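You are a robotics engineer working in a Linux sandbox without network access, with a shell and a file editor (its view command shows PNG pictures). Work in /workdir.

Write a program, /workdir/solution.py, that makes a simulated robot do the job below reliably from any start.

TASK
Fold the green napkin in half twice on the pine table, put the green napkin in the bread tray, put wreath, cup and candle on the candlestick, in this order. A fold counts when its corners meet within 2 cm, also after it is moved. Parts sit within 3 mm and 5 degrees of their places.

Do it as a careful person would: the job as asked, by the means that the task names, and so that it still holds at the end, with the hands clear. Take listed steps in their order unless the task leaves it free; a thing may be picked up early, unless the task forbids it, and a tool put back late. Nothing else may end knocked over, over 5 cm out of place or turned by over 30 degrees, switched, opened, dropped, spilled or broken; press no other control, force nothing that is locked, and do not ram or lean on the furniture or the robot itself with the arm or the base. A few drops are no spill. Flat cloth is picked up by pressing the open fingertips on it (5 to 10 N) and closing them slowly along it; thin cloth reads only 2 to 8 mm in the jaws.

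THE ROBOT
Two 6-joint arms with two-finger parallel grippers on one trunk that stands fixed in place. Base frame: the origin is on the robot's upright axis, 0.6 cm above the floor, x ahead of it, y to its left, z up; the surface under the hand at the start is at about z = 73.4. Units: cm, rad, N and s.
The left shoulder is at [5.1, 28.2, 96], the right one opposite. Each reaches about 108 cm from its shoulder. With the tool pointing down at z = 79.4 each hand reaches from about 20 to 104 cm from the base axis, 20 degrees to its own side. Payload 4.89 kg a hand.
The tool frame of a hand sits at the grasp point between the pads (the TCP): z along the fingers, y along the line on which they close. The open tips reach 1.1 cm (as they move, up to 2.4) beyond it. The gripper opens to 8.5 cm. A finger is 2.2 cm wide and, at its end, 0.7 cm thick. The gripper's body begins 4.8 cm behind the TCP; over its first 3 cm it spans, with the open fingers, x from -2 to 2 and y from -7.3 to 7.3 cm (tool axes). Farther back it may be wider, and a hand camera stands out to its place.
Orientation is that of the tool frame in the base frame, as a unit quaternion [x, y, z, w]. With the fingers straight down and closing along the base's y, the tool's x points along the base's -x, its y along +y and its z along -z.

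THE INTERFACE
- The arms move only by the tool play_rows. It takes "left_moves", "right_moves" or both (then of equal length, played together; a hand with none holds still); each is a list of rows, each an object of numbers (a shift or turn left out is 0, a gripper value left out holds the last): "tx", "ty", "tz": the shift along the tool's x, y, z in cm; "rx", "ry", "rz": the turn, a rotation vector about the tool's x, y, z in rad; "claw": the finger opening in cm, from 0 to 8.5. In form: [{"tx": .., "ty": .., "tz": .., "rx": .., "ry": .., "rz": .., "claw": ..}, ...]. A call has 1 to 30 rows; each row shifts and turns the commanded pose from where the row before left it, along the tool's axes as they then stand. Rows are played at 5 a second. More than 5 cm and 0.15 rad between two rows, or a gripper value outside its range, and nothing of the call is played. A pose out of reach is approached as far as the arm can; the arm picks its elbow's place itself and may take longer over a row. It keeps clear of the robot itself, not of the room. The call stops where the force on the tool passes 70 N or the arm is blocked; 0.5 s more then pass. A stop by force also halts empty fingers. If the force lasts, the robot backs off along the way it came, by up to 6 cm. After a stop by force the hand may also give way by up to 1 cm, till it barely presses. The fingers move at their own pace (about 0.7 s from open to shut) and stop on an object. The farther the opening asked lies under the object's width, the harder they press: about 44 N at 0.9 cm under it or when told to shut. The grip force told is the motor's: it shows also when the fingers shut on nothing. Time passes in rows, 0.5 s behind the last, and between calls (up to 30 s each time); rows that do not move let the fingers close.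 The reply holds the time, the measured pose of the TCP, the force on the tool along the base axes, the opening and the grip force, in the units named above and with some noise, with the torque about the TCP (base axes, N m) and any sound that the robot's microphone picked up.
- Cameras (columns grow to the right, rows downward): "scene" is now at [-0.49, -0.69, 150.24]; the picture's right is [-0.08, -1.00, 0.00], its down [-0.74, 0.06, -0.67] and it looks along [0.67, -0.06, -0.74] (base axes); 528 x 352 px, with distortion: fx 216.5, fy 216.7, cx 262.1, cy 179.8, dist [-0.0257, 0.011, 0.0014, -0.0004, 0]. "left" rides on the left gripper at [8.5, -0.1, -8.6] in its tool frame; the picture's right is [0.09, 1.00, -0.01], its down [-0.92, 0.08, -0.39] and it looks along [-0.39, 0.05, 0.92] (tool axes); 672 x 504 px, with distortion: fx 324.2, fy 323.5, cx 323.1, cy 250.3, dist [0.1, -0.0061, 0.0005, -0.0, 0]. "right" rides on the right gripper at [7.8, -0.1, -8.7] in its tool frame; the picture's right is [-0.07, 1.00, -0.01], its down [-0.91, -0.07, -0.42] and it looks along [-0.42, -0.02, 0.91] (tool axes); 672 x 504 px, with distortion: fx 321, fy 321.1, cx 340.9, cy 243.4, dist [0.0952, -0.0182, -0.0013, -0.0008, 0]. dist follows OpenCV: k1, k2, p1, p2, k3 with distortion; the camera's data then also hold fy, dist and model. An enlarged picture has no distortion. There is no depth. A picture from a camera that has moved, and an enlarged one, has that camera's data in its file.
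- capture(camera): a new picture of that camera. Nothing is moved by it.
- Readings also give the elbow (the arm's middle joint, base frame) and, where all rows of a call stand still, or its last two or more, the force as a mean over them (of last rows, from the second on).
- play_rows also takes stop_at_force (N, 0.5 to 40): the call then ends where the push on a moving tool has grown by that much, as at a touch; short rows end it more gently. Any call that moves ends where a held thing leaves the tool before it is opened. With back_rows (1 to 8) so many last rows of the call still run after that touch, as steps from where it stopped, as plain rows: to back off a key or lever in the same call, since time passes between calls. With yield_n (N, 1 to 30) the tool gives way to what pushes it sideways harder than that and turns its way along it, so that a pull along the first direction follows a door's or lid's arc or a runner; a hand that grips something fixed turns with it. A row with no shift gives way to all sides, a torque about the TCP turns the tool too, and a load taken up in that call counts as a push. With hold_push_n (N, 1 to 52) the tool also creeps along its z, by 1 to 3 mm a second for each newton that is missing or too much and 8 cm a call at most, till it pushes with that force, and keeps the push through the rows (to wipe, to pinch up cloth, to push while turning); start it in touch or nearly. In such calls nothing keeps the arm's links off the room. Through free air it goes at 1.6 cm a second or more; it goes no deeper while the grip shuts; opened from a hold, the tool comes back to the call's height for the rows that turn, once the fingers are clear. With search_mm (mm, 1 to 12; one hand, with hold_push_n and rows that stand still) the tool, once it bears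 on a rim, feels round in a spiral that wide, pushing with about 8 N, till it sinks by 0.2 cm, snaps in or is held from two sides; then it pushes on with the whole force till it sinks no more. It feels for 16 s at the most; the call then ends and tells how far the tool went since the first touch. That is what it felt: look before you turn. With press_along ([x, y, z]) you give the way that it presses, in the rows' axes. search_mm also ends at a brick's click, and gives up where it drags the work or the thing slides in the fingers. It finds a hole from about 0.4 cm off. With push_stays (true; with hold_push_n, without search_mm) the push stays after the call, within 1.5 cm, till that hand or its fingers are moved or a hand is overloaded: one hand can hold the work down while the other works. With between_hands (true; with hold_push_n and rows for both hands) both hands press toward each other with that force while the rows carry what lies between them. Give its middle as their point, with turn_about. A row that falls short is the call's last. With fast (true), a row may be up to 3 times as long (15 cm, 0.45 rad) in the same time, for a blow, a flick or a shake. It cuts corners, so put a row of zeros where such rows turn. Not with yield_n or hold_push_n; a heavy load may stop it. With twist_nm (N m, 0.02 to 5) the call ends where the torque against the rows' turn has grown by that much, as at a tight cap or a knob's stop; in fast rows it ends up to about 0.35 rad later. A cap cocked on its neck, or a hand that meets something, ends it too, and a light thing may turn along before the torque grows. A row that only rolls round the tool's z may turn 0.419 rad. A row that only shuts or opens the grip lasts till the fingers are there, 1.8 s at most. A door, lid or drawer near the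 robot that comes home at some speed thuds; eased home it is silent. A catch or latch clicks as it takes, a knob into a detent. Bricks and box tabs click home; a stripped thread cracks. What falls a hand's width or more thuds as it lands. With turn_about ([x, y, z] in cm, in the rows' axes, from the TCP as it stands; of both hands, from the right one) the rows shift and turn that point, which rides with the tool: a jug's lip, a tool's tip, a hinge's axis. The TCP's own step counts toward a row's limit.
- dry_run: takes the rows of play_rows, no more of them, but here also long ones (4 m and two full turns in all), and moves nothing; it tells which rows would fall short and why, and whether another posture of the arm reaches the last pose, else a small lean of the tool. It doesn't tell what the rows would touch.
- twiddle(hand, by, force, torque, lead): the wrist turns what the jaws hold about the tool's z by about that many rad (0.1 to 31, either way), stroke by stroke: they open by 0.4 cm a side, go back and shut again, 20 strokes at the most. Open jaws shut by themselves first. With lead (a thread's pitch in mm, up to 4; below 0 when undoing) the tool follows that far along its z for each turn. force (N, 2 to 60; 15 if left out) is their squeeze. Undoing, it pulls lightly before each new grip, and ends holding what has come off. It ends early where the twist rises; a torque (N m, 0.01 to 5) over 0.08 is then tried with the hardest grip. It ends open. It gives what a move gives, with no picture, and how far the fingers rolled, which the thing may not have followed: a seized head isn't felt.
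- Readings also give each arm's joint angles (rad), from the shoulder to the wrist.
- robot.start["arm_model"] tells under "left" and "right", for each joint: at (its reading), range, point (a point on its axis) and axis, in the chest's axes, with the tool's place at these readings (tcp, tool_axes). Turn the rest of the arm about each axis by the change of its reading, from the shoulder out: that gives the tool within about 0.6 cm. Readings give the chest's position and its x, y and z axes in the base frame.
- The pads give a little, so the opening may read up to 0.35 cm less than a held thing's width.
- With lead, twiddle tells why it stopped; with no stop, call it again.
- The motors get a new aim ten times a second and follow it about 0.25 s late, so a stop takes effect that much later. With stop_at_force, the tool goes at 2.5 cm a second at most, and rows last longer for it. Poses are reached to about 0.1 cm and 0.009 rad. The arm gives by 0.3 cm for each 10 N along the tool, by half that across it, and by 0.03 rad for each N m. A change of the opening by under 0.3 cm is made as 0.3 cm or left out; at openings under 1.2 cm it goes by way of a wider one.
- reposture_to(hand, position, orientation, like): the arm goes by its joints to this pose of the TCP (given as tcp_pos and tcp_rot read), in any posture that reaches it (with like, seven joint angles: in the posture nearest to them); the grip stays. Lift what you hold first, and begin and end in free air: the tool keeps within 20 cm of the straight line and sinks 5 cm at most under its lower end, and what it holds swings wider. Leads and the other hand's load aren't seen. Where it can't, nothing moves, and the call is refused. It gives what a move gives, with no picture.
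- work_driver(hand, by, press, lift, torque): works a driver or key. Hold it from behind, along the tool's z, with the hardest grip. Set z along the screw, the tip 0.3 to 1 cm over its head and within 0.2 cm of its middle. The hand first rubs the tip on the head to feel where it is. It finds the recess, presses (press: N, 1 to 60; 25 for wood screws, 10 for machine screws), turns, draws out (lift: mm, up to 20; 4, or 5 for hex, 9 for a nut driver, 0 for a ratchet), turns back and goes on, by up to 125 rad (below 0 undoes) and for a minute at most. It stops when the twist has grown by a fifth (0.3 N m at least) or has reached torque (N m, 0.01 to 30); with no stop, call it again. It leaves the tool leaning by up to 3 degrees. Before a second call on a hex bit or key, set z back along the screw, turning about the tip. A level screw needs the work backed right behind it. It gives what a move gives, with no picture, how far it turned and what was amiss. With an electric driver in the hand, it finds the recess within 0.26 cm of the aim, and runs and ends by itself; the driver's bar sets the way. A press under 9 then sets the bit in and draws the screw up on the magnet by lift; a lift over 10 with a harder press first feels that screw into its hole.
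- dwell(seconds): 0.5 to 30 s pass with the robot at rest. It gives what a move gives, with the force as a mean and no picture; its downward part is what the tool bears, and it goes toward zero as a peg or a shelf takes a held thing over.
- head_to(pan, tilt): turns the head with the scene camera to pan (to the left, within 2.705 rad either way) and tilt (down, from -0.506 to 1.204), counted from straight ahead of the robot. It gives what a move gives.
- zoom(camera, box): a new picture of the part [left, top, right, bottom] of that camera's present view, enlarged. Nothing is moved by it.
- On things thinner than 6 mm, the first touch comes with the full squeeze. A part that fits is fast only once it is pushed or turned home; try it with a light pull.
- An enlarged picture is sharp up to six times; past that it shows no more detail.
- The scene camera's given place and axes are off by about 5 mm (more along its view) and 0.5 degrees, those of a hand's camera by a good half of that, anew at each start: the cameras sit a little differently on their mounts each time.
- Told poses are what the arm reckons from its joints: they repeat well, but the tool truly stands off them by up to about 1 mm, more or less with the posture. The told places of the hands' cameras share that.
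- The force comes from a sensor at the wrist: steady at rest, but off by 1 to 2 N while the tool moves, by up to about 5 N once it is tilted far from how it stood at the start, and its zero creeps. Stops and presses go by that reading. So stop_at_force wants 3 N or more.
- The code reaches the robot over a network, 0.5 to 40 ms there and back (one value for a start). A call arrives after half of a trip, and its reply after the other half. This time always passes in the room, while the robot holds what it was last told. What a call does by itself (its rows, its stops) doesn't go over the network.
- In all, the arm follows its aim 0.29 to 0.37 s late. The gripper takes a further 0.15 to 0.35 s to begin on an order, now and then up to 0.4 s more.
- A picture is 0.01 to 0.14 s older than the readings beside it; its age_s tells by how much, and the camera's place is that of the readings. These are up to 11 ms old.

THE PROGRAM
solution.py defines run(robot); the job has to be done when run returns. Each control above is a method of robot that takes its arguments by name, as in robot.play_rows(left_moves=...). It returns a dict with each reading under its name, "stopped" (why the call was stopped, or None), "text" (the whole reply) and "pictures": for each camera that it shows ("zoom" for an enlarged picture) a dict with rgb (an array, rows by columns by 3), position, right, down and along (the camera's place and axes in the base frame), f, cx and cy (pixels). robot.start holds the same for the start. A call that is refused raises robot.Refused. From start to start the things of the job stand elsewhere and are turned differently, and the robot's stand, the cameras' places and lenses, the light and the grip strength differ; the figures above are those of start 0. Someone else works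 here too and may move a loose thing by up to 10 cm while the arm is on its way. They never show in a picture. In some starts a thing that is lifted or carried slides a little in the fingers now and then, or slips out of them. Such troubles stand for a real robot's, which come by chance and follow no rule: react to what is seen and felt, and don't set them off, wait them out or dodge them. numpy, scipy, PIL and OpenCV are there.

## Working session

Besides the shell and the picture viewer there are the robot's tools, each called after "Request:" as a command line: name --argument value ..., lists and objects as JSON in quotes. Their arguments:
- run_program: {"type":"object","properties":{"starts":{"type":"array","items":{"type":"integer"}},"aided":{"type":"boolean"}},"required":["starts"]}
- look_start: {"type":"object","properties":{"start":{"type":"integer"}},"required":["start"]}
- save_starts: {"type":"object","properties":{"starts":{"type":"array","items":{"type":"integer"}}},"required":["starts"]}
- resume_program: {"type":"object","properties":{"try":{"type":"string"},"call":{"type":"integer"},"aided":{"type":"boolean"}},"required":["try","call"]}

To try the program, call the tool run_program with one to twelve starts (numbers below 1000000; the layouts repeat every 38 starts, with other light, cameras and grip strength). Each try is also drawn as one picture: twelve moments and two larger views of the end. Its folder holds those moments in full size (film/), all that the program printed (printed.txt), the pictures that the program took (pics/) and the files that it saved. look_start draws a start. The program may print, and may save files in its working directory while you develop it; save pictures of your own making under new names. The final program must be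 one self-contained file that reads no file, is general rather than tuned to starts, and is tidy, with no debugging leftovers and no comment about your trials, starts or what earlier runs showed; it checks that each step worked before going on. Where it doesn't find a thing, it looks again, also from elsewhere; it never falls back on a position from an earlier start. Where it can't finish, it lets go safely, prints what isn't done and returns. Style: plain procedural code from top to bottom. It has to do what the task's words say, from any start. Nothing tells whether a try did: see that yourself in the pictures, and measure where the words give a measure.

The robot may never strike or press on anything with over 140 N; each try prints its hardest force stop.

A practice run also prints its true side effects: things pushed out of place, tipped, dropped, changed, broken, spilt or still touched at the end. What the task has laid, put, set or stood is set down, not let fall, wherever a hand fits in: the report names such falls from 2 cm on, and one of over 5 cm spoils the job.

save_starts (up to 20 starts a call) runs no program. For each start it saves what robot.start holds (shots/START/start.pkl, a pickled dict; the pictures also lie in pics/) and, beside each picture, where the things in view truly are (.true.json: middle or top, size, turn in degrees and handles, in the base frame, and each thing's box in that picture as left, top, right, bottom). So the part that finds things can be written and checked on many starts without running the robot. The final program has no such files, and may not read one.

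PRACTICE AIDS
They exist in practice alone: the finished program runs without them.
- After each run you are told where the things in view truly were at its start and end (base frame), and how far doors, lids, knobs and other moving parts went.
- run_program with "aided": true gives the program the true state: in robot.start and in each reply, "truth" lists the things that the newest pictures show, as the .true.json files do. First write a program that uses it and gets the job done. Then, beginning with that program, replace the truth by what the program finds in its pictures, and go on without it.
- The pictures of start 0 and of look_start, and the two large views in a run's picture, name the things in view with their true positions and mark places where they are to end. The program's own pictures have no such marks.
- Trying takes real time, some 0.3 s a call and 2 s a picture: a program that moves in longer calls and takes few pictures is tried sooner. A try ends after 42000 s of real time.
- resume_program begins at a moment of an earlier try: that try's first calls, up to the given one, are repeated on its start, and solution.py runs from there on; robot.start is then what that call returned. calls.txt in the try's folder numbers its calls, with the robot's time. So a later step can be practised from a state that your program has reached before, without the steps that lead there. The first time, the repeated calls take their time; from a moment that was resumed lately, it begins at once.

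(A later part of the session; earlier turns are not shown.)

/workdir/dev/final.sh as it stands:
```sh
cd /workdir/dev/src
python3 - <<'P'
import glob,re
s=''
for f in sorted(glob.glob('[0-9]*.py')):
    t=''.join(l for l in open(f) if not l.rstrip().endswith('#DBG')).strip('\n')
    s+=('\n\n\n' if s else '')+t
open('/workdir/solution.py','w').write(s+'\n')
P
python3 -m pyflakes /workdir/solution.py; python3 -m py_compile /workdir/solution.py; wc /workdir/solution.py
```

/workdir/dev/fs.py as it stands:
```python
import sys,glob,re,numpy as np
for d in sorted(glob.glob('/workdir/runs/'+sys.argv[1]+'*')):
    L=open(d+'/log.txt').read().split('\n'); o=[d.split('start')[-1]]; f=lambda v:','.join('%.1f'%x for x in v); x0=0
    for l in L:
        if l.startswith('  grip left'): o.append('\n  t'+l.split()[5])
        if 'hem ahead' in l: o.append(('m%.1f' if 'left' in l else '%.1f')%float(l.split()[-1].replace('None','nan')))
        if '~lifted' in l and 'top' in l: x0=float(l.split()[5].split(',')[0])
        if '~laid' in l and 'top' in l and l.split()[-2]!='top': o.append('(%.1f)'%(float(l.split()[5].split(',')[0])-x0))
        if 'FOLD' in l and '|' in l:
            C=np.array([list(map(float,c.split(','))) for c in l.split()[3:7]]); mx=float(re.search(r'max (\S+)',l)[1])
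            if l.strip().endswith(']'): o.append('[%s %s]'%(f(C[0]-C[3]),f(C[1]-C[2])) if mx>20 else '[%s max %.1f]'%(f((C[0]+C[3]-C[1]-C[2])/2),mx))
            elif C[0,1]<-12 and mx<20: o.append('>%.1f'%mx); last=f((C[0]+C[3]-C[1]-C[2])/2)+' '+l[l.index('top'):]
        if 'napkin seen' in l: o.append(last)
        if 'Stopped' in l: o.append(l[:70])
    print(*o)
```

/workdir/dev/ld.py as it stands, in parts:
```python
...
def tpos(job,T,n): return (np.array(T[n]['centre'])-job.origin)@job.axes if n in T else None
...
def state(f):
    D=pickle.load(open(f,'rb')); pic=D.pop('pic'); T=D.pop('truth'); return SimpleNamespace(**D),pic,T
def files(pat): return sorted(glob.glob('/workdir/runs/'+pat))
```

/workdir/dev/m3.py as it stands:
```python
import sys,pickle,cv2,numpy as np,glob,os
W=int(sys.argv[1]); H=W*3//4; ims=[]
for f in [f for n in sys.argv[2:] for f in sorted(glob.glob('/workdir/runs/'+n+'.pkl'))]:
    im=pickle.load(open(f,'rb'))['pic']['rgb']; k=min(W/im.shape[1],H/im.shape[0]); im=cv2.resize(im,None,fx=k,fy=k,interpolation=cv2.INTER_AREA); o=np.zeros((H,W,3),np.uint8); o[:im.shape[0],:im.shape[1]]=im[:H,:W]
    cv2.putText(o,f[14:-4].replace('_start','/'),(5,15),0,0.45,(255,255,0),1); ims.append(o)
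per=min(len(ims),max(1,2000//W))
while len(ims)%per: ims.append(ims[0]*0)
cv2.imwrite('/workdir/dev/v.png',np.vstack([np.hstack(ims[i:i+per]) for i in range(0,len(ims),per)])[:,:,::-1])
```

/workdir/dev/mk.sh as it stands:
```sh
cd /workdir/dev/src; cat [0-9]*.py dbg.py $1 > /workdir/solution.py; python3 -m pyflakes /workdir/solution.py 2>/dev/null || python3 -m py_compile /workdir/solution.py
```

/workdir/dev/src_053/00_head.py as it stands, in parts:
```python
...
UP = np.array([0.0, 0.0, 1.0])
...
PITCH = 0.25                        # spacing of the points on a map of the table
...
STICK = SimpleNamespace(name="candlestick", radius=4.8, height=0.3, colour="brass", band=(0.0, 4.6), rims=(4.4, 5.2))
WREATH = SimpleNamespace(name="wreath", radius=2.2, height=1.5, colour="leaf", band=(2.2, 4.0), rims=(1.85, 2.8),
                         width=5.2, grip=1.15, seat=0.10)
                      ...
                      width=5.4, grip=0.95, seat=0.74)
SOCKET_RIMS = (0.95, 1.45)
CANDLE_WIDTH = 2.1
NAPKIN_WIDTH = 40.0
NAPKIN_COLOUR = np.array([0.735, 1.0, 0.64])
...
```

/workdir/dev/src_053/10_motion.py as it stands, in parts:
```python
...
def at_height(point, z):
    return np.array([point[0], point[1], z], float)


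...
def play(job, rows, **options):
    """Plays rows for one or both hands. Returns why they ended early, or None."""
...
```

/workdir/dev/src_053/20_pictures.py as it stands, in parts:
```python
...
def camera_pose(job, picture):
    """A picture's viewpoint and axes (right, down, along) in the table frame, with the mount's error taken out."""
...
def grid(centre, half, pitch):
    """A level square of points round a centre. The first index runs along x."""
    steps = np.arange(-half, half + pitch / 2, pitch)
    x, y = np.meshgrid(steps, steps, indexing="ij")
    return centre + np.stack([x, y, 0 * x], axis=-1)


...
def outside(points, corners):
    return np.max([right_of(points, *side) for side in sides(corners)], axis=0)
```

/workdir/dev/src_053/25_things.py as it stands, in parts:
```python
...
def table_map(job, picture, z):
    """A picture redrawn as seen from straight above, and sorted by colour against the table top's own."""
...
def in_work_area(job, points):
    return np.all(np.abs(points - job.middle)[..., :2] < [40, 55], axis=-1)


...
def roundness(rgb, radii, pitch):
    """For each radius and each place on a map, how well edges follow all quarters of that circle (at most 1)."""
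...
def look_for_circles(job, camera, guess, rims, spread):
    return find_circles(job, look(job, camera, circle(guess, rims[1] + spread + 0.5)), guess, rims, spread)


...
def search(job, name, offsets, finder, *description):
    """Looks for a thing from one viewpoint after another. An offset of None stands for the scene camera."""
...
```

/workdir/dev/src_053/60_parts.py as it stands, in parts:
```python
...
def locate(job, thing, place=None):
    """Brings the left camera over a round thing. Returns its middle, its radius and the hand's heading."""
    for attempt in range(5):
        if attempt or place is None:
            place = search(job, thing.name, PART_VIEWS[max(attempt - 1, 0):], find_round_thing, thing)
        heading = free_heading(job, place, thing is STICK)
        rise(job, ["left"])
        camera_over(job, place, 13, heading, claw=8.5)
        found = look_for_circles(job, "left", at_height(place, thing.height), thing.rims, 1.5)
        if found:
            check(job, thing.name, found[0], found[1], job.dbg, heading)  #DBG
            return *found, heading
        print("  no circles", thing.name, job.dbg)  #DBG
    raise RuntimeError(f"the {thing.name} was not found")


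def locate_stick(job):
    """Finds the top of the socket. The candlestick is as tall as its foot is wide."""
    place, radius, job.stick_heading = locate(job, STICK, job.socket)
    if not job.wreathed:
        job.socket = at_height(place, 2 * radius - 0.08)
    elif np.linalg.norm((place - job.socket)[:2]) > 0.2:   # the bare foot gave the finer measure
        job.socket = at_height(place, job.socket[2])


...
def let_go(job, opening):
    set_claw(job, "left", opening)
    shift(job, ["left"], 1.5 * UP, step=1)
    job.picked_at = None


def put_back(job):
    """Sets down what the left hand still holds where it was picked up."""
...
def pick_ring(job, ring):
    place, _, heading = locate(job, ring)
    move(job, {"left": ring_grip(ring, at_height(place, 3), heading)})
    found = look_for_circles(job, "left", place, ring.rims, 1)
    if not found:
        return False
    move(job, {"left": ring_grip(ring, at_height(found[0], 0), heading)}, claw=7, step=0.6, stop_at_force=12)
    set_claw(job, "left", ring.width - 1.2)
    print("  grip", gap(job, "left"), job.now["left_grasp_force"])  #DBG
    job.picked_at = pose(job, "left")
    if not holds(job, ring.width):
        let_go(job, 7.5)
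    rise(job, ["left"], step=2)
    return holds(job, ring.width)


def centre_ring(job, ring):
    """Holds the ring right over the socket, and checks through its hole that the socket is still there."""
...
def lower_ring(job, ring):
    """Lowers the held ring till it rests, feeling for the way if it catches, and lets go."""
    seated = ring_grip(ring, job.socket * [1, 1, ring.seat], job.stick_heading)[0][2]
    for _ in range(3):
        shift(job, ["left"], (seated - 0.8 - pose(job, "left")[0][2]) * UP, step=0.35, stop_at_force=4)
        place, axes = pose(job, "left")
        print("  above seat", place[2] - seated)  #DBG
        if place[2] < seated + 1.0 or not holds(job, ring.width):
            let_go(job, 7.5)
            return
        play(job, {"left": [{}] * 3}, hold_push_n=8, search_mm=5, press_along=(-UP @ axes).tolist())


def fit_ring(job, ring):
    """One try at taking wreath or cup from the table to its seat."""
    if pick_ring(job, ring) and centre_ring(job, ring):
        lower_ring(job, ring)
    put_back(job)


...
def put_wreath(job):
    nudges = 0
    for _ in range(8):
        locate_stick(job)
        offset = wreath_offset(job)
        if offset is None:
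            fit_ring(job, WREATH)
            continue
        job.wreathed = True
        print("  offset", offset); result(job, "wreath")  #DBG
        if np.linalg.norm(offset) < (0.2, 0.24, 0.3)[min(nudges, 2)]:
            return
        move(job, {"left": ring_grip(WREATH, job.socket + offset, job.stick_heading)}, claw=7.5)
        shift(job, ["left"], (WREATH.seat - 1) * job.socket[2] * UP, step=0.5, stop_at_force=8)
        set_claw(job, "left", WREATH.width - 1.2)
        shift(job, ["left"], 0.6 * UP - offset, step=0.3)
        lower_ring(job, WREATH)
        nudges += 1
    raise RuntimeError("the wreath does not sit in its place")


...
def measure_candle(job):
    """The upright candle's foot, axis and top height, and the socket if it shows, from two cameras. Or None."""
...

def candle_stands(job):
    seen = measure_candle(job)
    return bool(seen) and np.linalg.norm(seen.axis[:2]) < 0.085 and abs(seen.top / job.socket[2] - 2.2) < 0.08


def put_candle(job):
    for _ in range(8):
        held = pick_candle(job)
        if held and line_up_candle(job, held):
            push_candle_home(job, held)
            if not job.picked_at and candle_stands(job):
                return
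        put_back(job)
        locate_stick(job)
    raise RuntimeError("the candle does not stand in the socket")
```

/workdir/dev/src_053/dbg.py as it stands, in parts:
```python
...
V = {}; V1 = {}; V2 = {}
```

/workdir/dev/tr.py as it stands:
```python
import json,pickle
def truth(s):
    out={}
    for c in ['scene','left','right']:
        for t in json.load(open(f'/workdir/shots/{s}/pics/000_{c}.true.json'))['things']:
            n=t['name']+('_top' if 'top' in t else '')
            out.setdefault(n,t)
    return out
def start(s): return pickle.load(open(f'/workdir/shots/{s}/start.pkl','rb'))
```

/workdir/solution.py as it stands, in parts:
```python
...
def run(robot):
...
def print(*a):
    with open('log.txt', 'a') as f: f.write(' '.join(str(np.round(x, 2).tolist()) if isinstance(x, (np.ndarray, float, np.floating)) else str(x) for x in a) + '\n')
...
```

```bash
cd /workdir/dev && ls ../runs/055_start1914 | head -50 | tr '\n' ' '; grep -E "pull|pin|tray gap" ../runs/055_start1914/log.txt
```

```text
001_balance_colours_scene.pkl 002_balance_colours_left.pkl 003_balance_colours_right.pkl 004_find_open_napkin_scene.pkl 005_measure_napkin_left.pkl 006_measure_napkin_right.pkl 007_measure_napkin_left.pkl 008_measure_napkin_right.pkl 009_measure_napkin_left.pkl 010_measure_napkin_right.pkl 011_measure_napkin_left.pkl 012_measure_napkin_right.pkl 013_measure_napkin_left.pkl 014_measure_napkin_right.pkl 015_find_open_napkin_scene.pkl 016_measure_napkin_scene.pkl 017_survey_left.pkl 018_free_napkin_scene.pkl 019_free_napkin_left.pkl 020_track_outline_scene.pkl 021_track_outline_left.pkl 022_track_outline_right.pkl 023_track_outline_scene.pkl 024_track_outline_left.pkl 025_track_outline_right.pkl 026_fold_scene.pkl 027_fold_scene.pkl 028_track_outline_scene.pkl 029_track_outline_left.pkl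 030_track_outline_right.pkl 031_track_outline_scene.pkl 032_track_outline_left.pkl 033_track_outline_right.pkl 034_track_outline_scene.pkl 035_track_outline_left.pkl 036_track_outline_right.pkl 037_track_outline_scene.pkl 038_track_outline_left.pkl 039_track_outline_right.pkl 040_track_outline_scene.pkl 041_track_outline_left.pkl 042_track_outline_right.pkl 043_track_outline_scene.pkl 044_track_outline_left.pkl 045_track_outline_right.pkl 046_hem_miss_left.pkl 047_hem_miss_right.pkl 048_track_outline_scene.pkl 049_track_outline_left.pkl 050_track_outline_right.pkl   tray gap -0.74 [18.23, -14.17, 0.1]
  pin 1.2 [0.08, 1.21, 0.22]
t 51.7   pull pinned 3.3,25.0 5.4,-15.0 45.2,-12.9 43.2,27.0 top 0.6
t 53.8   pull shut 3.3,25.0 5.4,-15.0 45.2,-12.9 43.2,27.0 top 0.6 [0.3, -0.5, -0.1]
t 65.7   pull 3.3,25.0 5.4,-15.0 45.2,-12.9 43.2,27.0 top 0.6 [-2.8, 0.8, 18.8] [-1.4, 2.3, -0.3] 0.0
t 78.3   pull 3.5,24.9 5.5,-15.1 44.4,-13.9 43.4,26.1 top 0.6 [-2.7, -1.4, 18.7] [1.1, 6.7, 0.1] 0.0
t 90.6   pull 3.5,24.8 5.9,-15.2 44.1,-14.2 43.4,25.8 top 0.9 [-2.9, -2.7, 18.5] [0.8, 7.7, -0.2] 0.0
t 102.8   pull 3.5,24.6 6.0,-15.4 44.0,-14.4 43.4,25.6 top 1.1 [-2.6, -3.4, 18.3] [1.6, 8.0, -0.3] 0.0
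t 114.9   pull 3.5,24.6 6.0,-15.4 43.9,-14.6 43.6,25.4 top 1.0 [-2.5, -2.9, 17.6] [-0.2, 1.0, -0.6] 0.0
t 126.8   pull 3.5,24.6 6.0,-15.4 43.9,-14.6 43.6,25.4 top 1.0 [-2.6, -3.0, 17.8] [-0.7, 0.5, -0.6] 0.0
t 129.5   pull end 3.5,24.6 6.0,-15.4 43.9,-14.6 43.6,25.4 top 1.0 [0.2, 1.8, -0.8]
```

```bash
cd /workdir/dev && python3 m3.py 660 '055_start1914/019*' '055_start1914/020*' '055_start1914/022*' '055_start1952/019*' '055_start1952/020*' '055_start1952/022*' '055_start1914/023*' '055_start1952/023*' '055_start11/020*'
```

```text
(no output)
```

View /workdir/dev/v.png

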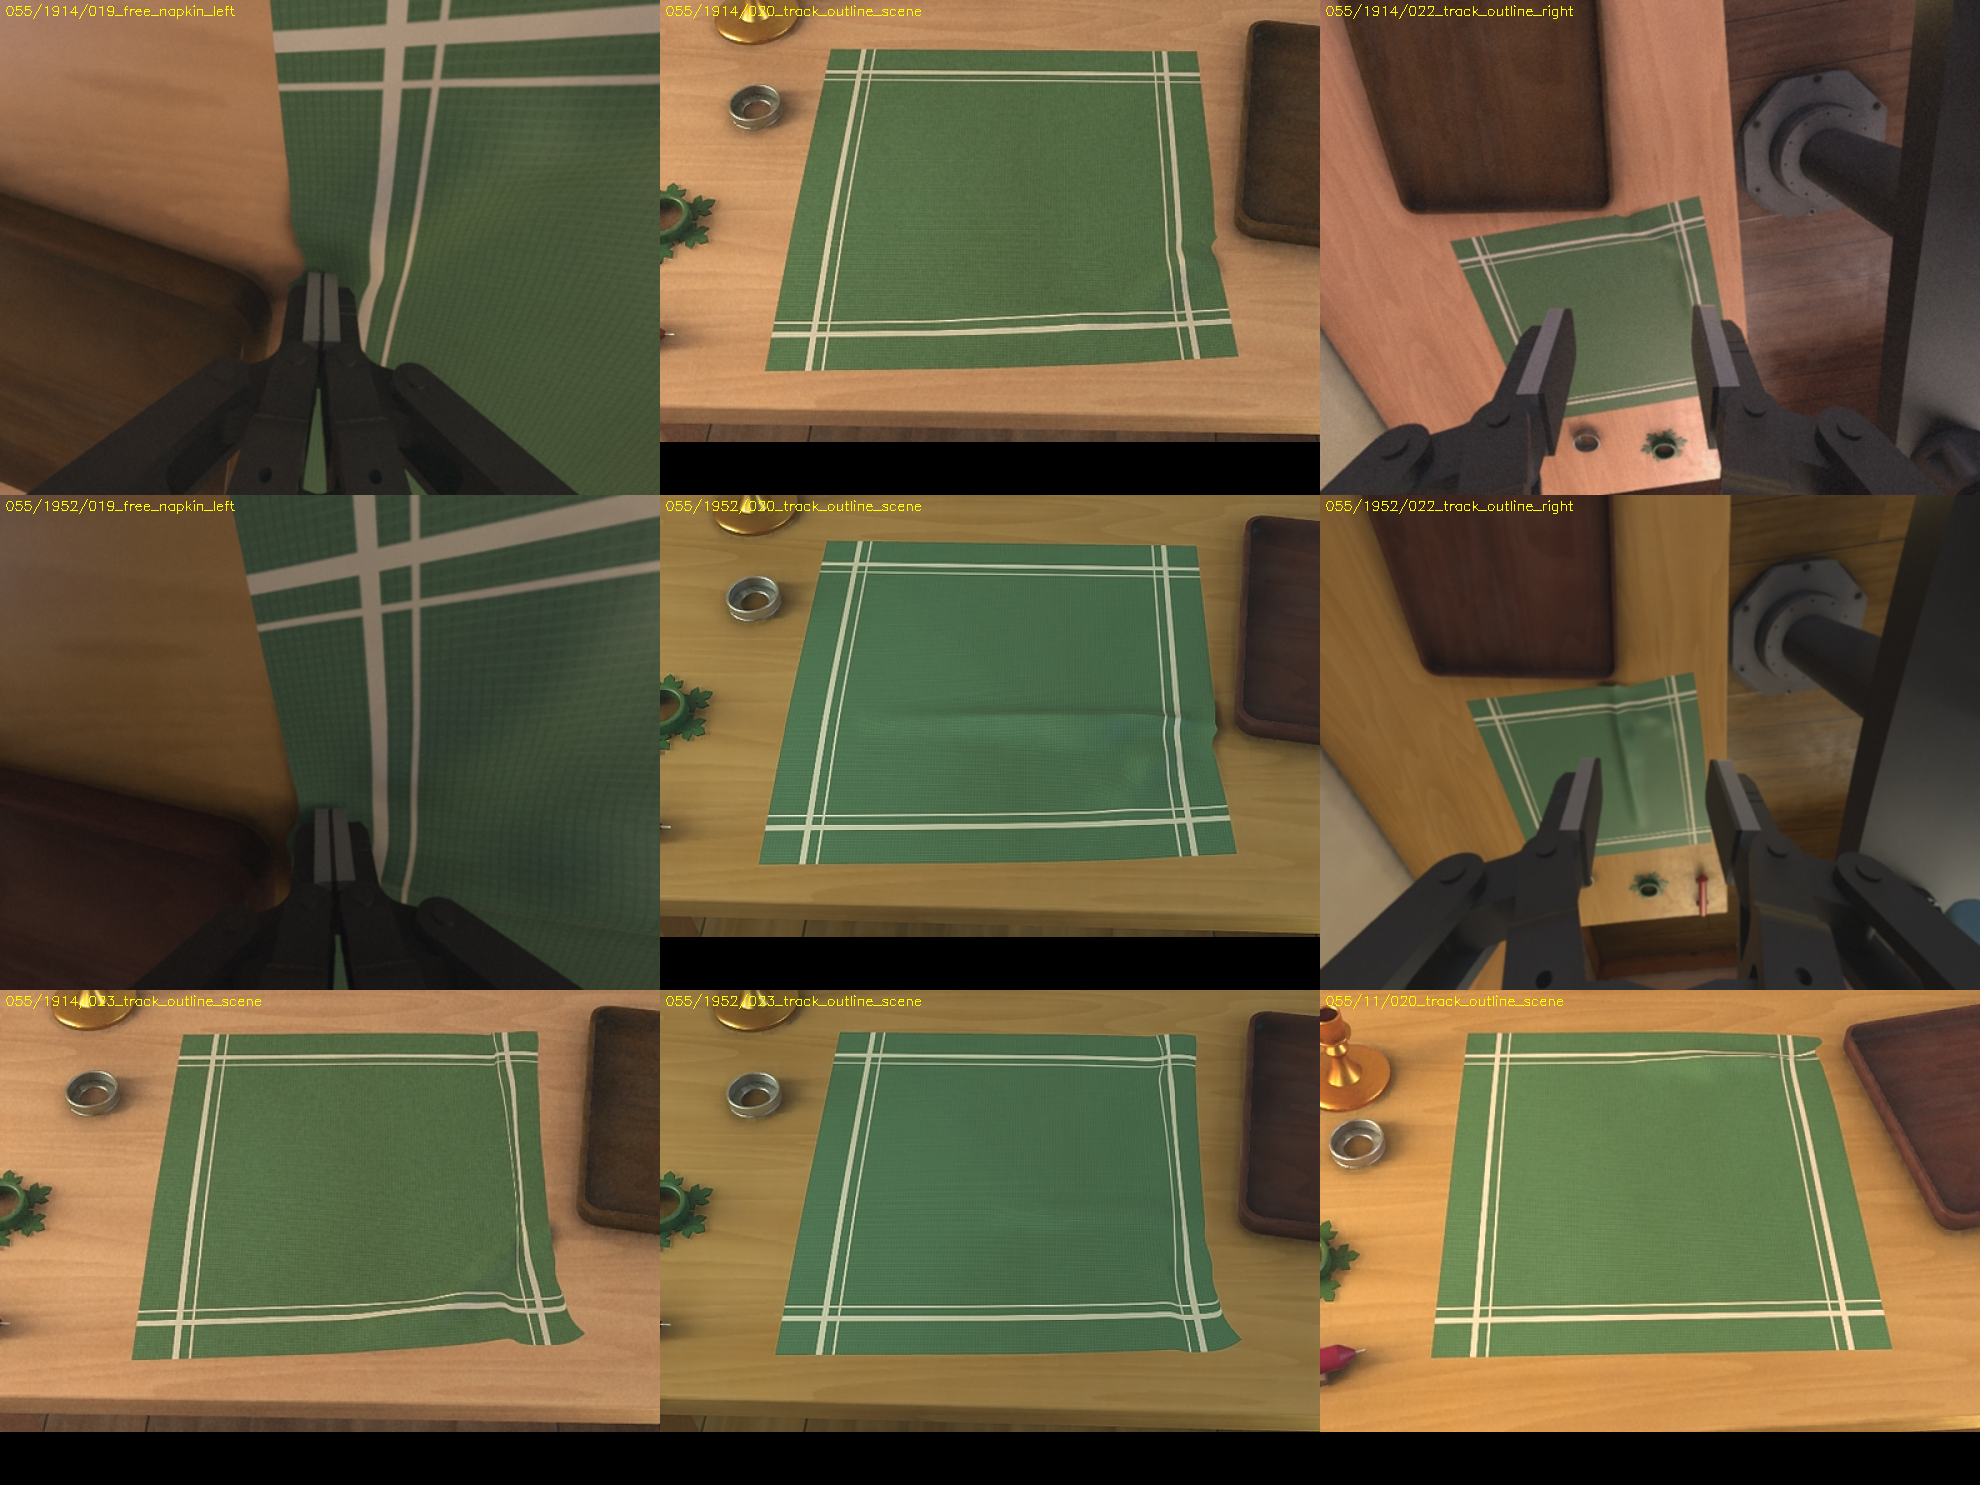

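```bash
cd /workdir/dev && cp src/40_cloth.py cloth_smooth_try.py && cp src_053/40_cloth.py src/40_cloth.py && sh final.sh 2>/dev/null; cmp /workdir/solution.py final_053.py && echo restored; for d in $(ls ../runs | grep -E "start(14|52|90|128|1914|1952)$"); do [ -f ../runs/$d/log.txt ] && { echo -n "$d: "; python3 - <<P
import subprocess
o=subprocess.run("python3 fs.py $d",shell=True,capture_output=True,text=True).stdout
print(o[:600])
P
}; done | tail -60
```

```text
 1337  7893 62051 /workdir/solution.py
restored
032_start14: 14 
  t-0.7 m-2.1 -0.2 [2.3,-0.7,0.0 0.5,0.2,0.0]

033_start14: 14

034_start14: 14 Stopped because the napkin could not be brought to the table's edge. N

035_start14: 14

037_start14: 14

037_start52: 52

037_start90: 90
900003
900006

038_start14: 14

039_start14: 14

039_start52: 52

039_start90: 90
900003
900006

040_start14: 14 
  t-0.7 m-0.1 0.4 [0.0,-0.4,0.0 -0.6,0.3,0.0] 
  t-0.7 m-1.0 -0.9 [1.0,0.1,0.1 max 1.4]

040_start52: 52 
  t-0.7 m0.6 0.8 [-1.5,0.3,0.1 -0.5,1.2,0.4] 
  t-0.7 m-0.7 -0.4 [1.2,-0.2,0.0 max 1.8]

040_start90: 90 
  t-0.7 m-1.6 -0.7 [2.1,-1.0,0.0 0.7,-0.1,0.0] 
  t-0.7 m0.3 0.3 [0.2,-1.5,0.1 max 3.0]

041_start90: 90 
  t-0.7 
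  t-0.7 m0.0 -2.1 [4.1,-0.5,0.0 0.5,2.0,0.8] 
  t-0.7 m0.6 -1.8 [-4.3,-4.1,0.8 max 16.9]

044_start128: 128 
  t-0.7 m1.0 1.2 (1.7) m0.7 0.7 (2.3) m0.0 0.1 (2.4) [0.1,0.0,0.0 0.5,1.0,0.0] 
  t-0.7 m-0.5 0.4 (-0.1) [0.9,-0.5,0.1 max 1.8] >1.6 >1.6 0.4,0.4,0.5 top 4.3

048_start1914: 1914 
  t-0.7 m0.3 0.8 (1.1) m0.3 0.6 (1.6) m0.3 0.7 (2.0) m-1.5 0.7 (2.5) [0.1,-0.8,0.5 -1.2,0.3,0.0] 
  t-0.7 m-0.1 0.2 (-0.1) [-0.5,0.1,0.5 max 1.5] >1.9 >1.8 -0.7,-0.8,0.8 top 3.0

055_start1914: 1914 
  t-0.7 m-0.5 0.2 (0.3) [1.0,-1.0,0.3 -2.6,-1.2,0.0] 
  t-0.7 m-0.6 0.3 (-0.6) [-0.8,0.8,0.4 max 3.1] >3.5 >3.5 -1.7,-0.5,-0.2 top 4.3

055_start1952: 1952 
  t-0.7 m-0.3 0.0 (0.3) [0.7,-0.8,0.1 -0.2,-1.0,0.0] 
  t-0.7 m-0.0 0.0 (0.1) [-0.7,-0.2,0.2 max 1.3] >1.7 >1.7 0.1,-0.7,0.2 top 4.5
```

```bash
cd /workdir/dev && for d in 048_start1914 044_start128 040_start14 040_start52 040_start90; do echo == $d; grep -E "pull end|at edge|~closed|~lifted|FOLD|~laid" ../runs/$d/log.txt | cut -c1-150 | head -9; done; ls ../runs/054_start1952/pics | wc -l; ls ../runs | grep 1914
```

```text
== 048_start1914
t 253.5   pull end 3.4,25.0 5.7,-15.0 44.1,-13.9 43.4,26.1 top 1.2 [-0.4, 1.0, -0.4]
t 277.3 at edge -2.3,25.2 -1.3,-14.8 37.3,-14.7 37.5,25.3 top 1.1 2
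t 289.2 ~closed -1.6,24.7 -0.9,-14.2 37.2,-14.6 37.1,25.4 top 3.0 0.17 0.17
t 292.2 ~lifted -1.0,24.7 -0.4,-14.1 29.0,-14.2 28.4,25.8 top 18.9 [[29.0, -14.2], [28.5, 25.8]] [0, 41, 73, 45]
t 299.2 ~laid 28.0,25.2 28.4,-14.0 30.1,-14.1 29.1,25.7 top 3.4 0.0
t 300.6 ~laid 28.5,25.1 29.1,-13.9 30.6,-14.2 29.7,25.8 top 3.5 0.57
t 302.0 ~laid 29.1,25.1 29.4,-13.9 31.0,-14.2 30.3,25.7 top 3.5 1.03
t 303.4 ~laid 29.5,25.2 29.9,-13.8 31.5,-14.2 30.6,25.8 top 3.5 1.54
t 306.1 FOLD 30.7,24.9,0.6 30.4,-14.0,0.1 31.6,-14.3,0.1 30.6,25.7,0.1 | pairs 0.9 1.1 max 40.00 top 2.0
== 044_start128
t 118.2   pull end 3.5,24.4 5.7,-15.6 43.9,-14.8 43.5,25.2 top 0.9 [-0.2, 1.8, 0.0]
t 141.8 at edge -1.6,25.5 -1.5,-14.5 36.8,-15.7 38.3,24.3 top 0.6 2
t 153.8 ~closed -0.9,25.1 -1.2,-13.6 35.7,-16.5 38.4,23.4 top 2.5 0.16 0.16
t 156.8 ~lifted -0.6,25.1 -0.7,-13.7 27.7,-16.1 29.6,23.8 top 18.2 [[27.9, -15.9], [29.6, 23.9]] [0, 26, 76, 57]
t 164.1 ~laid 29.0,23.7 27.5,-15.7 29.4,-16.5 31.0,23.6 top 2.8 0.0
t 165.5 ~laid 30.0,23.7 28.6,-15.7 30.0,-16.7 31.7,23.3 top 2.9 1.1
t 166.9 ~laid 30.8,23.6 29.4,-15.8 30.1,-16.7 31.8,23.3 top 2.9 1.79
t 169.7 FOLD 31.8,23.3,0.1 30.5,-15.7,0.1 30.1,-16.7,0.1 31.7,23.3,0.1 | pairs 0.1 1.1 max 39.96 top 1.8
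t 180.2 FOLD 31.8,23.3,0.1 30.6,-15.7,0.1 30.1,-16.7,0.1 31.7,23.3,0.1 | pairs 0.1 1.1 max 39.96 top 1.8 [0.15, -1.74, -0.09, -1.36]
== 040_start14
t 144.3 at edge -2.0,26.3 -1.6,-13.7 37.3,-14.0 38.0,25.9 top 1.1 1
t 156.0 ~closed -1.0,25.9 -0.9,-13.1 37.4,-14.1 38.2,25.9 top 2.1 0.17 0.17
t 159.0 ~lifted -0.5,25.9 -0.5,-13.1 28.9,-14.0 29.5,26.0 top 18.0 [[29.0, -14.0], [29.6, 26.0]] [35, 39, 71, 69]
t 166.9 ~laid 31.7,25.7 31.2,-13.7 32.3,-14.0 32.5,26.0 top 2.7
t 169.8 FOLD 32.5,25.6,0.1 31.7,-13.7,0.1 32.3,-14.0,0.1 32.5,26.0,0.1 | pairs 0.4 0.7 max 40.01 top 2.1
t 179.7 FOLD 32.5,25.6,0.1 31.7,-13.7,0.1 32.3,-14.0,0.1 32.5,26.0,0.1 | pairs 0.4 0.7 max 40.01 top 2.1 [0.17, -0.5, -0.02, -0.06]
t 194.9 at edge -1.6,16.4 37.7,15.5 38.0,16.1 -1.9,16.5 top 2.0 1
t 208.9 ~closed -0.8,16.1 37.6,14.4 37.9,15.2 -0.9,16.1 top 2.5 0.17 0.21
t 211.8 ~lifted -0.5,16.2 28.4,15.1 28.7,15.9 -0.6,16.1 top 18.1 [[29.8, -3.0], [28.8, 16.0]] [28, 52, 63, 85]
== 040_start52
t 142.4 at edge -1.7,26.6 -1.5,-13.3 37.5,-13.6 37.8,26.4 top 0.9 1
t 153.5 ~closed -0.2,26.3 -0.6,-12.7 37.7,-13.5 37.9,26.5 top 1.8 0.16 0.16
t 156.5 ~lifted -0.2,26.4 -0.5,-12.7 29.2,-14.0 29.9,26.1 top 17.5 [[29.1, -14.0], [29.8, 26.0]] [27, 36, 72, 67]
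t 164.3 ~laid 31.1,26.1 31.3,-13.7 32.8,-14.2 33.2,25.8 top 2.5
t 167.1 FOLD 31.6,26.1,0.2 32.3,-12.9,1.2 32.8,-14.2,0.1 33.2,25.8,0.1 | pairs 1.6 1.8 max 40.30 top 2.1
t 176.8 FOLD 31.7,26.1,0.2 32.3,-13.0,0.5 32.8,-14.2,0.1 33.2,25.8,0.1 | pairs 1.5 1.4 max 40.30 top 2.1 [0.04, -0.59, 0.02, 0.11]
t 191.4 at edge -2.3,14.9 36.7,15.6 38.1,16.2 -1.7,16.6 top 2.0 1
t 204.7 ~closed -1.3,15.1 36.1,15.6 37.3,16.2 -0.9,16.0 top 3.2 0.16 0.2
t 207.6 ~lifted -0.7,15.2 27.4,15.7 28.6,16.4 -0.4,16.0 top 18.7 [[28.4, -2.4], [28.4, 16.3]] [36, 50, 79, 81]
== 040_start90
t 148.5 at edge -1.4,25.9 -1.3,-14.1 37.3,-15.0 38.6,25.0 top 1.2 2
t 160.1 ~closed -0.8,25.6 -1.0,-13.2 37.0,-15.1 38.5,24.8 top 2.1 0.16 0.16
t 163.0 ~lifted -0.6,25.6 -0.6,-13.2 28.6,-15.0 29.7,25.0 top 18.0 [[28.5, -15.1], [29.6, 25.0]] [33, 34, 76, 67]
t 170.9 ~laid 32.1,24.8 31.1,-14.9 30.7,-15.0 30.8,25.0 top 2.6
t 173.6 FOLD 33.0,23.9,0.1 31.4,-15.1,0.9 30.7,-15.0,0.1 30.9,24.9,0.1 | pairs 2.3 1.1 max 40.01 top 1.4
t 183.5 FOLD 33.0,23.9,0.1 31.4,-15.2,0.1 30.7,-15.1,0.1 30.9,24.9,0.1 | pairs 2.3 0.7 max 40.10 top 1.4 [-0.0, -1.92, 0.08, 0.06]
t 198.8 at edge -1.5,16.6 37.5,16.8 37.5,16.1 -2.4,14.5 top 1.4 1
t 212.4 ~closed -0.2,17.0 35.9,19.7 35.7,19.3 -1.4,13.9 top 2.6 0.16 0.16
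t 215.3 ~lifted 0.2,17.0 27.3,18.7 27.1,18.3 -0.7,14.0 top 18.6 [[29.5, 0.1], [27.0, 18.2]] [37, 39, 98, 77]
262
046_start1914
048_start1914
055_start1914
```

```bash
cd /workdir/dev && cat ld.py; ls -t *.py | head -8; grep -h "candlestick seen off" ../runs/04[4-9]*/log.txt ../runs/05*/log.txt | wc -l; for d in ../runs/04[1-9]* ../runs/05[0-2]*; do [ -f $d/log.txt ] && grep -q "RESULT wreath" $d/log.txt && { echo -n "$(basename $d): "; grep "candlestick seen off" $d/log.txt | awk '{printf "%s%s r%s s%s | ", $6,$7,$8,$9}'; grep "RESULT wreath" $d/log.txt | tail -1 | awk '{print $5,$6}'; }; done
```

```text
import pickle,glob,re,time,os,sys
src=''.join(open(f).read() for f in sorted(glob.glob('/workdir/dev/src/[0-9]*.py')))
exec(src)
def load(d,n): return pickle.load(open(f'{d}/{n}.pkl','rb'))
def newjob(origin=(0,0,74),axes=np.eye(3)):
    return SimpleNamespace(origin=np.array(origin,float),axes=axes,mount_error={c:np.zeros(6) for c in ('scene',)+HANDS},middle=np.array([65.,0,0]))
sys.path.insert(0,'/workdir/dev')
import tr
def shot(s):
    T=tr.truth(s); st=tr.start(s); tb=T['pine table_top']; F=turn_z(np.radians(tb['yaw']+180)); O=np.array(tb['top'])-35*F[:,0]; O-=F[:,1]*(O@F[:,1])
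    job=newjob(O,F); job.middle=np.array([30.,0,0]); pics={}
    for c,p in st['pictures'].items(): pics[c]={**p,'camera':c,'mount':np.column_stack([p['right'],p['down'],p['along']])}
    return job,pics,T
def jobof(D):
    job=newjob(D['origin'],D['axes']); job.mount_error=D['mount_error']; job.middle=np.array([30.,0,0]); job.now=D['now']; return job
def tpos(job,T,n): return (np.array(T[n]['centre'])-job.origin)@job.axes if n in T else None
np.set_printoptions(precision=2,suppress=True,linewidth=200)
def sheet(ims,per,name='v.png'):
    ims=[np.nan_to_num(i).clip(0,255).astype(np.uint8) for i in ims]
    while len(ims)%per: ims.append(ims[0]*0)
    cv2.imwrite('/workdir/dev/'+name,np.vstack([np.hstack(ims[i:i+per]) for i in range(0,len(ims),per)])[:,:,::-1])
def state(f):
    D=pickle.load(open(f,'rb')); pic=D.pop('pic'); T=D.pop('truth'); return SimpleNamespace(**D),pic,T
def files(pat): return sorted(glob.glob('/workdir/runs/'+pat))
cloth_smooth_try.py
p6.py
t30.py
t29.py
t28.py
m4.py
final_053.py
pr.py
26
041_start41: [0.05,-0.03] r4.91 s0.82 | [0.02,-0.04] r4.91 s0.47 | [0.1, 0.01]
041_start48: [0.08,0.04] r4.62 s0.83 | [0.06,-0.01] r4.68 s0.46 | [0.2, -0.0]
041_start54: [-0.03,-0.03] r4.96 s0.84 | [-0.04,-0.04] r4.96 s0.57 | [-0.05,-0.05] r4.96 s0.52 | [-0.05,-0.01] r4.96 s0.47 | [-0.07,0.03] r5.02 s0.43 | [-0.06,0.05] r4.96 s0.43 | [-0.05,-0.03] r5.02 s0.5 | [0.01,0.03] r5.02 s0.42 | [0.21, -0.08]
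041_start57: [-0.04,-0.03] r4.85 s0.68 | [-0.05,0.0] r4.85 s0.45 | [0.1, 0.0]
041_start59: [0.07,-0.06] r4.91 s0.81 | [0.06,-0.07] r4.91 s0.54 | [-0.1, 0.0]
042_start43: [0.06,-0.06] r4.85 s0.84 | [-0.04,-0.06] r4.91 s0.48 | [-0.03,-0.09] r4.91 s0.51 | [0.0, 0.0]
042_start51: [-0.06,-0.13] r4.68 s0.65 | [-0.03,-0.14] r4.68 s0.37 | [-0.07,-0.13] r4.68 s0.47 | [0.0, 0.0]
042_start61: [-0.02,-0.16] r4.91 s0.63 | [-0.04,-0.13] r4.96 s0.47 | [0.2, -0.09]
042_start66: [-0.07,-0.08] r4.74 s0.89 | [-0.06,-0.09] r4.74 s0.59 | [0.1, 0.01]
042_start67: [-0.02,-0.05] r5.02 s0.77 | [-0.01,-0.0] r5.02 s0.48 | [-0.1, -0.1]
042_start68: [0.04,-0.04] r4.85 s0.78 | [-0.0,-0.03] r4.91 s0.49 | [0.01,-0.05] r4.85 s0.52 | [0.11, 0.09]
042_start69: [-0.05,-0.18] r4.74 s0.76 | [-0.05,-0.19] r4.74 s0.41 | [-0.04,-0.15] r4.74 s0.42 | [0.1, -0.09]
042_start71: [-0.01,-0.06] r4.85 s0.85 | [-0.0,-0.08] r4.91 s0.56 | [0.1, 0.0]
042_start73: [0.05,-0.03] r4.68 s0.94 | [-0.02,-0.04] r4.74 s0.57 | [0.1, 0.01]
044_start128: [-0.07,-0.11] r4.68 s0.8 | [-0.1,-0.14] r4.68 s0.5 | [0.2, 0.0]
044_start68: [0.06,-0.05] r4.85 s0.81 | [0.02,-0.05] r4.91 s0.5 | [0.2, -0.02]
044_start74: [0.05,-0.05] r4.91 s0.73 | [0.07,-0.12] r4.91 s0.47 | [0.06,-0.07] r4.91 s0.42 | [0.01, -0.1]
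044_start75: [-0.04,-0.05] r4.91 s0.88 | [-0.02,-0.06] r4.91 s0.54 | [-0.1, -0.1]
044_start77: [-0.02,-0.08] r4.74 s0.58 | [0.01,-0.07] r4.74 s0.35 | [-0.03,-0.07] r4.79 s0.36 | [0.0, 0.1]
044_start78: [-0.08,-0.0] r4.85 s0.9 | [-0.08,0.01] r4.85 s0.58 | [-0.1, -0.1]
044_start82: [0.07,-0.04] r5.07 s0.33 | [-0.06,-0.08] r5.02 s0.92 | [-0.07,-0.09] r5.02 s0.65 | [0.1, -0.01]
044_start85: [-0.12,-0.05] r4.96 s0.74 | [-0.17,-0.06] r4.96 s0.5 | [-0.1, 0.0]
044_start88: [-0.01,0.11] r4.74 s0.8 | [-0.0,0.1] r4.74 s0.85 | [-0.02,0.1] r4.74 s0.57 | [0.01,0.13] r4.74 s0.55 | [0.01,0.09] r4.74 s0.57 | [0.0, 0.0]
044_start96: [0.0,-0.08] r5.02 s0.84 | [-0.02,-0.1] r5.02 s0.57 | [-0.1, -0.1]
```

```bash
cd /workdir/dev && ls ../runs/044_start88 | tail -42 | tr '\n' ' '; cat > t31.py <<'P'
from ld import *
def scores(job,pic):
    points, rgb, masks = table_map(job, pic, STICK.height)
    distance = np.linalg.norm(grid(np.zeros(3), 5, PITCH), axis=-1)
    band = distance <= STICK.band[1]
    r = roundness(rgb, STICK.radius * np.array([0.93, 1, 1.07]), PITCH).max(axis=0)*(in_work_area(job, points) & (outside(points, job.napkin) > 1))
    return points,[r*fftconvolve(m, band / band.sum(), "same") for m in (masks['brass'],2.3*masks['leaf'],np.maximum(masks['brass'],2.3*masks['leaf']))]
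R=[]
for f in files('04[1-4]*/*.pkl'):
    if not re.search(r'(locate|pick_candle)_(left|scene)',f): continue
    job,pic,T=state(f)
    if 'brass candlestick' not in T or not hasattr(job,'gains'): continue
    eye=camera_pose(job,pic)[0]
    if eye[2]<38: continue
    s=tpos(job,T,'brass candlestick'); w=tpos(job,T,'leaf wreath'); on=np.linalg.norm((s-w)[:2])<1
    pts,S=scores(job,pic); near=np.linalg.norm((pts-s)[...,:2],axis=-1)<1.4
    R.append([on]+[v for sc in S for v in (sc[near].max(),sc[~near].max())])
    if on: print(f[14:],np.array(R[-1][1:]))
R=np.array(R)
for on in (0,1):
    X=R[R[:,0]==on,1:]; print(on,len(X),'min',X.min(0),'max',X.max(0),'ok',[(int(((X[:,k]>0.3)&(X[:,k]>X[:,k+1])).sum()),int(((X[:,k+1]>0.3)&(X[:,k]<X[:,k+1])).sum())) for k in (0,2,4)])
P
python3 t31.py
```

```text
085_centre_ring_left.pkl 086_centre_ring_left.pkl 087_locate_left.pkl 088_wreath_offset_left.pkl 089_locate_left.pkl 090_locate_left.pkl 091_pick_ring_left.pkl 092_cup_is_seated_scene.pkl 093_locate_left.pkl 094_cup_is_seated_scene.pkl 095_locate_left.pkl 096_locate_left.pkl 097_pick_ring_left.pkl 098_cup_is_seated_scene.pkl 099_locate_left.pkl 100_cup_is_seated_scene.pkl 101_locate_left.pkl 102_locate_left.pkl 103_pick_ring_left.pkl 104_centre_ring_left.pkl 105_centre_ring_left.pkl 106_centre_ring_left.pkl 107_cup_is_seated_scene.pkl 108_pick_candle_left.pkl 109_find_lying_candle_left.pkl 110_find_lying_candle_left.pkl 111_find_lying_candle_left.pkl 112_measure_candle_left.pkl 113_measure_candle_scene.pkl 114_measure_candle_left.pkl 115_measure_candle_scene.pkl 116_measure_candle_left.pkl 117_measure_candle_scene.pkl 118_measure_candle_left.pkl 119_measure_candle_scene.pkl calls.txt film film.png log.txt pics printed.txt solution.py 041_start41/092_locate_left.pkl [0.2  0.18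 0.51 0.38 0.71 0.55]
041_start41/099_pick_candle_left.pkl [0.05 0.15 0.19 0.22 0.24 0.37]
041_start48/088_locate_left.pkl [0.23 0.19 0.58 0.34 0.81 0.5 ]
041_start48/094_pick_candle_left.pkl [0.14 0.18 0.42 0.31 0.56 0.43]
041_start57/084_locate_left.pkl [0.16 0.17 0.39 0.25 0.56 0.37]
041_start57/090_pick_candle_left.pkl [0.04 0.16 0.17 0.17 0.21 0.2 ]
041_start59/090_locate_left.pkl [0.23 0.27 0.51 0.39 0.74 0.59]
041_start59/096_pick_candle_left.pkl [0.06 0.26 0.23 0.25 0.28 0.31]
042_start43/087_locate_left.pkl [0.23 0.17 0.47 0.29 0.71 0.45]
042_start43/092_pick_candle_left.pkl [0.08 0.16 0.25 0.24 0.32 0.32]
042_start51/085_locate_left.pkl [0.08 0.09 0.35 0.23 0.43 0.31]
042_start51/091_pick_candle_left.pkl [0.03 0.07 0.14 0.19 0.15 0.22]
042_start61/088_locate_left.pkl [0.13 0.13 0.41 0.29 0.55 0.4 ]
042_start61/094_pick_candle_left.pkl [0.08 0.09 0.22 0.23 0.29 0.32]
042_start66/086_locate_left.pkl [0.23 0.19 0.58 0.37 0.81 0.55]
042_start66/092_pick_candle_left.pkl [0.11 0.11 0.39 0.37 0.5  0.48]
042_start67/094_locate_left.pkl [0.14 0.2  0.6  0.33 0.72 0.48]
042_start67/100_pick_candle_left.pkl [0.07 0.19 0.49 0.39 0.56 0.44]
042_start68/098_locate_left.pkl [0.16 0.18 0.34 0.32 0.5  0.5 ]
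042_start68/104_locate_left.pkl [0.15 0.17 0.31 0.31 0.46 0.48]
042_start68/110_pick_candle_left.pkl [0.09 0.1  0.15 0.15 0.24 0.25]
042_start69/086_locate_left.pkl [0.08 0.18 0.24 0.21 0.31 0.31]
042_start69/092_locate_left.pkl [0.1  0.18 0.26 0.24 0.35 0.35]
042_start69/098_pick_candle_left.pkl [0.09 0.18 0.28 0.28 0.36 0.35]
042_start71/085_locate_left.pkl [0.2  0.15 0.46 0.28 0.65 0.42]
042_start71/092_pick_candle_left.pkl [0.06 0.14 0.25 0.19 0.32 0.3 ]
042_start73/087_locate_left.pkl [0.22 0.16 0.59 0.33 0.8  0.49]
042_start73/093_pick_candle_left.pkl [0.09 0.17 0.28 0.28 0.36 0.39]
044_start128/092_locate_left.pkl [0.2  0.14 0.54 0.25 0.73 0.36]
044_start128/098_pick_candle_left.pkl [0.08 0.12 0.22 0.21 0.29 0.29]
044_start68/084_locate_left.pkl [0.17 0.18 0.32 0.31 0.48 0.48]
044_start68/091_pick_candle_left.pkl [0.1  0.08 0.14 0.13 0.24 0.21]
044_start74/094_locate_left.pkl [0.19 0.17 0.49 0.35 0.68 0.51]
044_start74/101_pick_candle_left.pkl [0.12 0.13 0.4  0.23 0.51 0.35]
044_start75/084_locate_left.pkl [0.07 0.22 0.48 0.27 0.55 0.37]
044_start75/090_pick_candle_left.pkl [0.08 0.2  0.6  0.3  0.66 0.37]
044_start77/088_locate_left.pkl [0.11 0.16 0.52 0.28 0.64 0.36]
044_start77/094_locate_left.pkl [0.11 0.16 0.51 0.3  0.62 0.38]
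044_start77/101_pick_candle_left.pkl [0.04 0.16 0.23 0.18 0.26 0.24]
044_start78/088_locate_left.pkl [0.17 0.15 0.55 0.31 0.72 0.43]
044_start78/094_pick_candle_left.pkl [0.05 0.1  0.26 0.24 0.31 0.31]
044_start82/097_locate_left.pkl [0.19 0.2  0.49 0.35 0.66 0.52]
044_start82/104_pick_candle_left.pkl [0.06 0.17 0.16 0.17 0.22 0.27]
044_start85/090_locate_left.pkl [0.18 0.16 0.38 0.19 0.55 0.34]
044_start85/096_pick_candle_left.pkl [0.04 0.11 0.17 0.15 0.21 0.18]
044_start88/089_locate_left.pkl [0.22 0.18 0.51 0.36 0.72 0.55]
044_start88/095_locate_left.pkl [0.23 0.18 0.51 0.36 0.72 0.54]
044_start88/101_locate_left.pkl [0.23 0.2  0.47 0.38 0.69 0.58]
044_start88/108_pick_candle_left.pkl [0.07 0.18 0.24 0.23 0.31 0.31]
044_start96/085_locate_left.pkl [0.14 0.31 0.5  0.41 0.63 0.54]
044_start96/092_pick_candle_left.pkl [0.11 0.26 0.38 0.33 0.49 0.44]
0 32 min [0.31 0.2  0.   0.09 0.31 0.27] max [0.7  0.48 0.01 0.55 0.7  0.66] ok [(32, 0), (0, 25), (16, 16)]
1 51 min [0.03 0.07 0.14 0.13 0.15 0.18] max [0.23 0.31 0.6  0.41 0.81 0.59] ok [(0, 1), (32, 0), (36, 7)]
```

```bash
cd /workdir/dev && python3 - <<'P'
def sub(p,a,b):
    s=open(p).read(); assert s.count(a)==1,(a,s.count(a)); open(p,'w').write(s.replace(a,b))
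sub('src/00_head.py','SOCKET_RIMS = (0.95, 1.45)\n','SOCKET_RIMS = (0.95, 1.45)\nSTEM_RIMS = (0.9, 2.0)\n')
p='src/60_parts.py'
sub(p,'''thing.rims, 1.5)
        if found:
''','''thing.rims, 1.5)
        if V.get("blind") and thing is STICK and job.wreathed: print("  foot", job.dbg); found = None  #DBG
        if not found and thing is STICK and job.wreathed:   # the leaves can hide too much of the foot
            found = look_for_circles(job, "left", at_height(place, job.socket[2]), STEM_RIMS, 1.5)
        if found:
''')
sub(p,'''job.socket)[:2]) > 0.2:   # the bare''','''job.socket)[:2]) > 0.15:   # the bare''')
sub(p,'''    """One try at taking wreath or cup from the table to its seat."""
    if pick_ring(job, ring) and centre_ring(job, ring):
        lower_ring(job, ring)
    put_back(job)
''','''    """One try at taking wreath or cup from the table to its seat. Whether it was let go of there."""
    lowered = pick_ring(job, ring) and centre_ring(job, ring) and lower_ring(job, ring)
    put_back(job)
    return lowered
''')
sub(p,'''feeling for the way if it catches, and lets go."""''','''feeling for the way if it catches, and lets go. False if it stays caught."""''')
sub(p,'''            let_go(job, 7.5)
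            return
        play(job, {"left": [{}] * 3}, hold_push_n=8, search_mm=5, press_along=(-UP @ axes).tolist())
''','''            let_go(job, 7.5)
            return True
        play(job, {"left": [{}] * 3}, hold_push_n=8, search_mm=5, press_along=(-UP @ axes).tolist())
    return False
''')
sub(p,'''            fit_ring(job, WREATH)
''','''            job.wreathed = fit_ring(job, WREATH)
''')
sub(p,'''def candle_stands(job):
    seen = measure_candle(job)
    return bool(seen) and np.linalg.norm(seen.axis[:2]) < 0.085 and abs(seen.top / job.socket[2] - 2.2) < 0.08


''','')
sub(p,'''            if not job.picked_at and candle_stands(job):
                return
''','''            seen = None if job.picked_at else measure_candle(job)
            if seen and np.linalg.norm(seen.axis[:2]) < 0.085 and abs(seen.top / job.socket[2] - 2.2) < 0.08:
                return
            if seen:   # another look from above would knock it
                break
''')
sub(p,'"the candle does not stand in the socket"','"the candle does not stand upright in the socket"')
P
cat > p7.py <<'P'

def variant(job):
    V["blind"] = 1
P
sh mk.sh ../p7.py; diff -r src src_053 | head -80
```

```text
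diff -r src/00_head.py src_053/00_head.py
32d31
< STEM_RIMS = (0.9, 2.0)
diff -r src/60_parts.py src_053/60_parts.py
35,37d34
<         if V.get("blind") and thing is STICK and job.wreathed: print("  foot", job.dbg); found = None  #DBG
<         if not found and thing is STICK and job.wreathed:   # the leaves can hide too much of the foot
<             found = look_for_circles(job, "left", at_height(place, job.socket[2]), STEM_RIMS, 1.5)
50c47
<     elif np.linalg.norm((place - job.socket)[:2]) > 0.15:   # the bare foot gave the finer measure
---
>     elif np.linalg.norm((place - job.socket)[:2]) > 0.2:   # the bare foot gave the finer measure
115c112
<     """Lowers the held ring till it rests, feeling for the way if it catches, and lets go. False if it stays caught."""
---
>     """Lowers the held ring till it rests, feeling for the way if it catches, and lets go."""
123c120
<             return True
---
>             return
125d121
<     return False
129,130c125,127
<     """One try at taking wreath or cup from the table to its seat. Whether it was let go of there."""
<     lowered = pick_ring(job, ring) and centre_ring(job, ring) and lower_ring(job, ring)
---
>     """One try at taking wreath or cup from the table to its seat."""
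>     if pick_ring(job, ring) and centre_ring(job, ring):
>         lower_ring(job, ring)
132d128
<     return lowered
158c154
<             job.wreathed = fit_ring(job, WREATH)
---
>             fit_ring(job, WREATH)
334a331,335
> def candle_stands(job):
>     seen = measure_candle(job)
>     return bool(seen) and np.linalg.norm(seen.axis[:2]) < 0.085 and abs(seen.top / job.socket[2] - 2.2) < 0.08
> 
> 
340,341c341
<             seen = None if job.picked_at else measure_candle(job)
<             if seen and np.linalg.norm(seen.axis[:2]) < 0.085 and abs(seen.top / job.socket[2] - 2.2) < 0.08:
---
>             if not job.picked_at and candle_stands(job):
343,344d342
<             if seen:   # another look from above would knock it
<                 break
347c345
<     raise RuntimeError("the candle does not stand upright in the socket")
---
>     raise RuntimeError("the candle does not stand in the socket")
```

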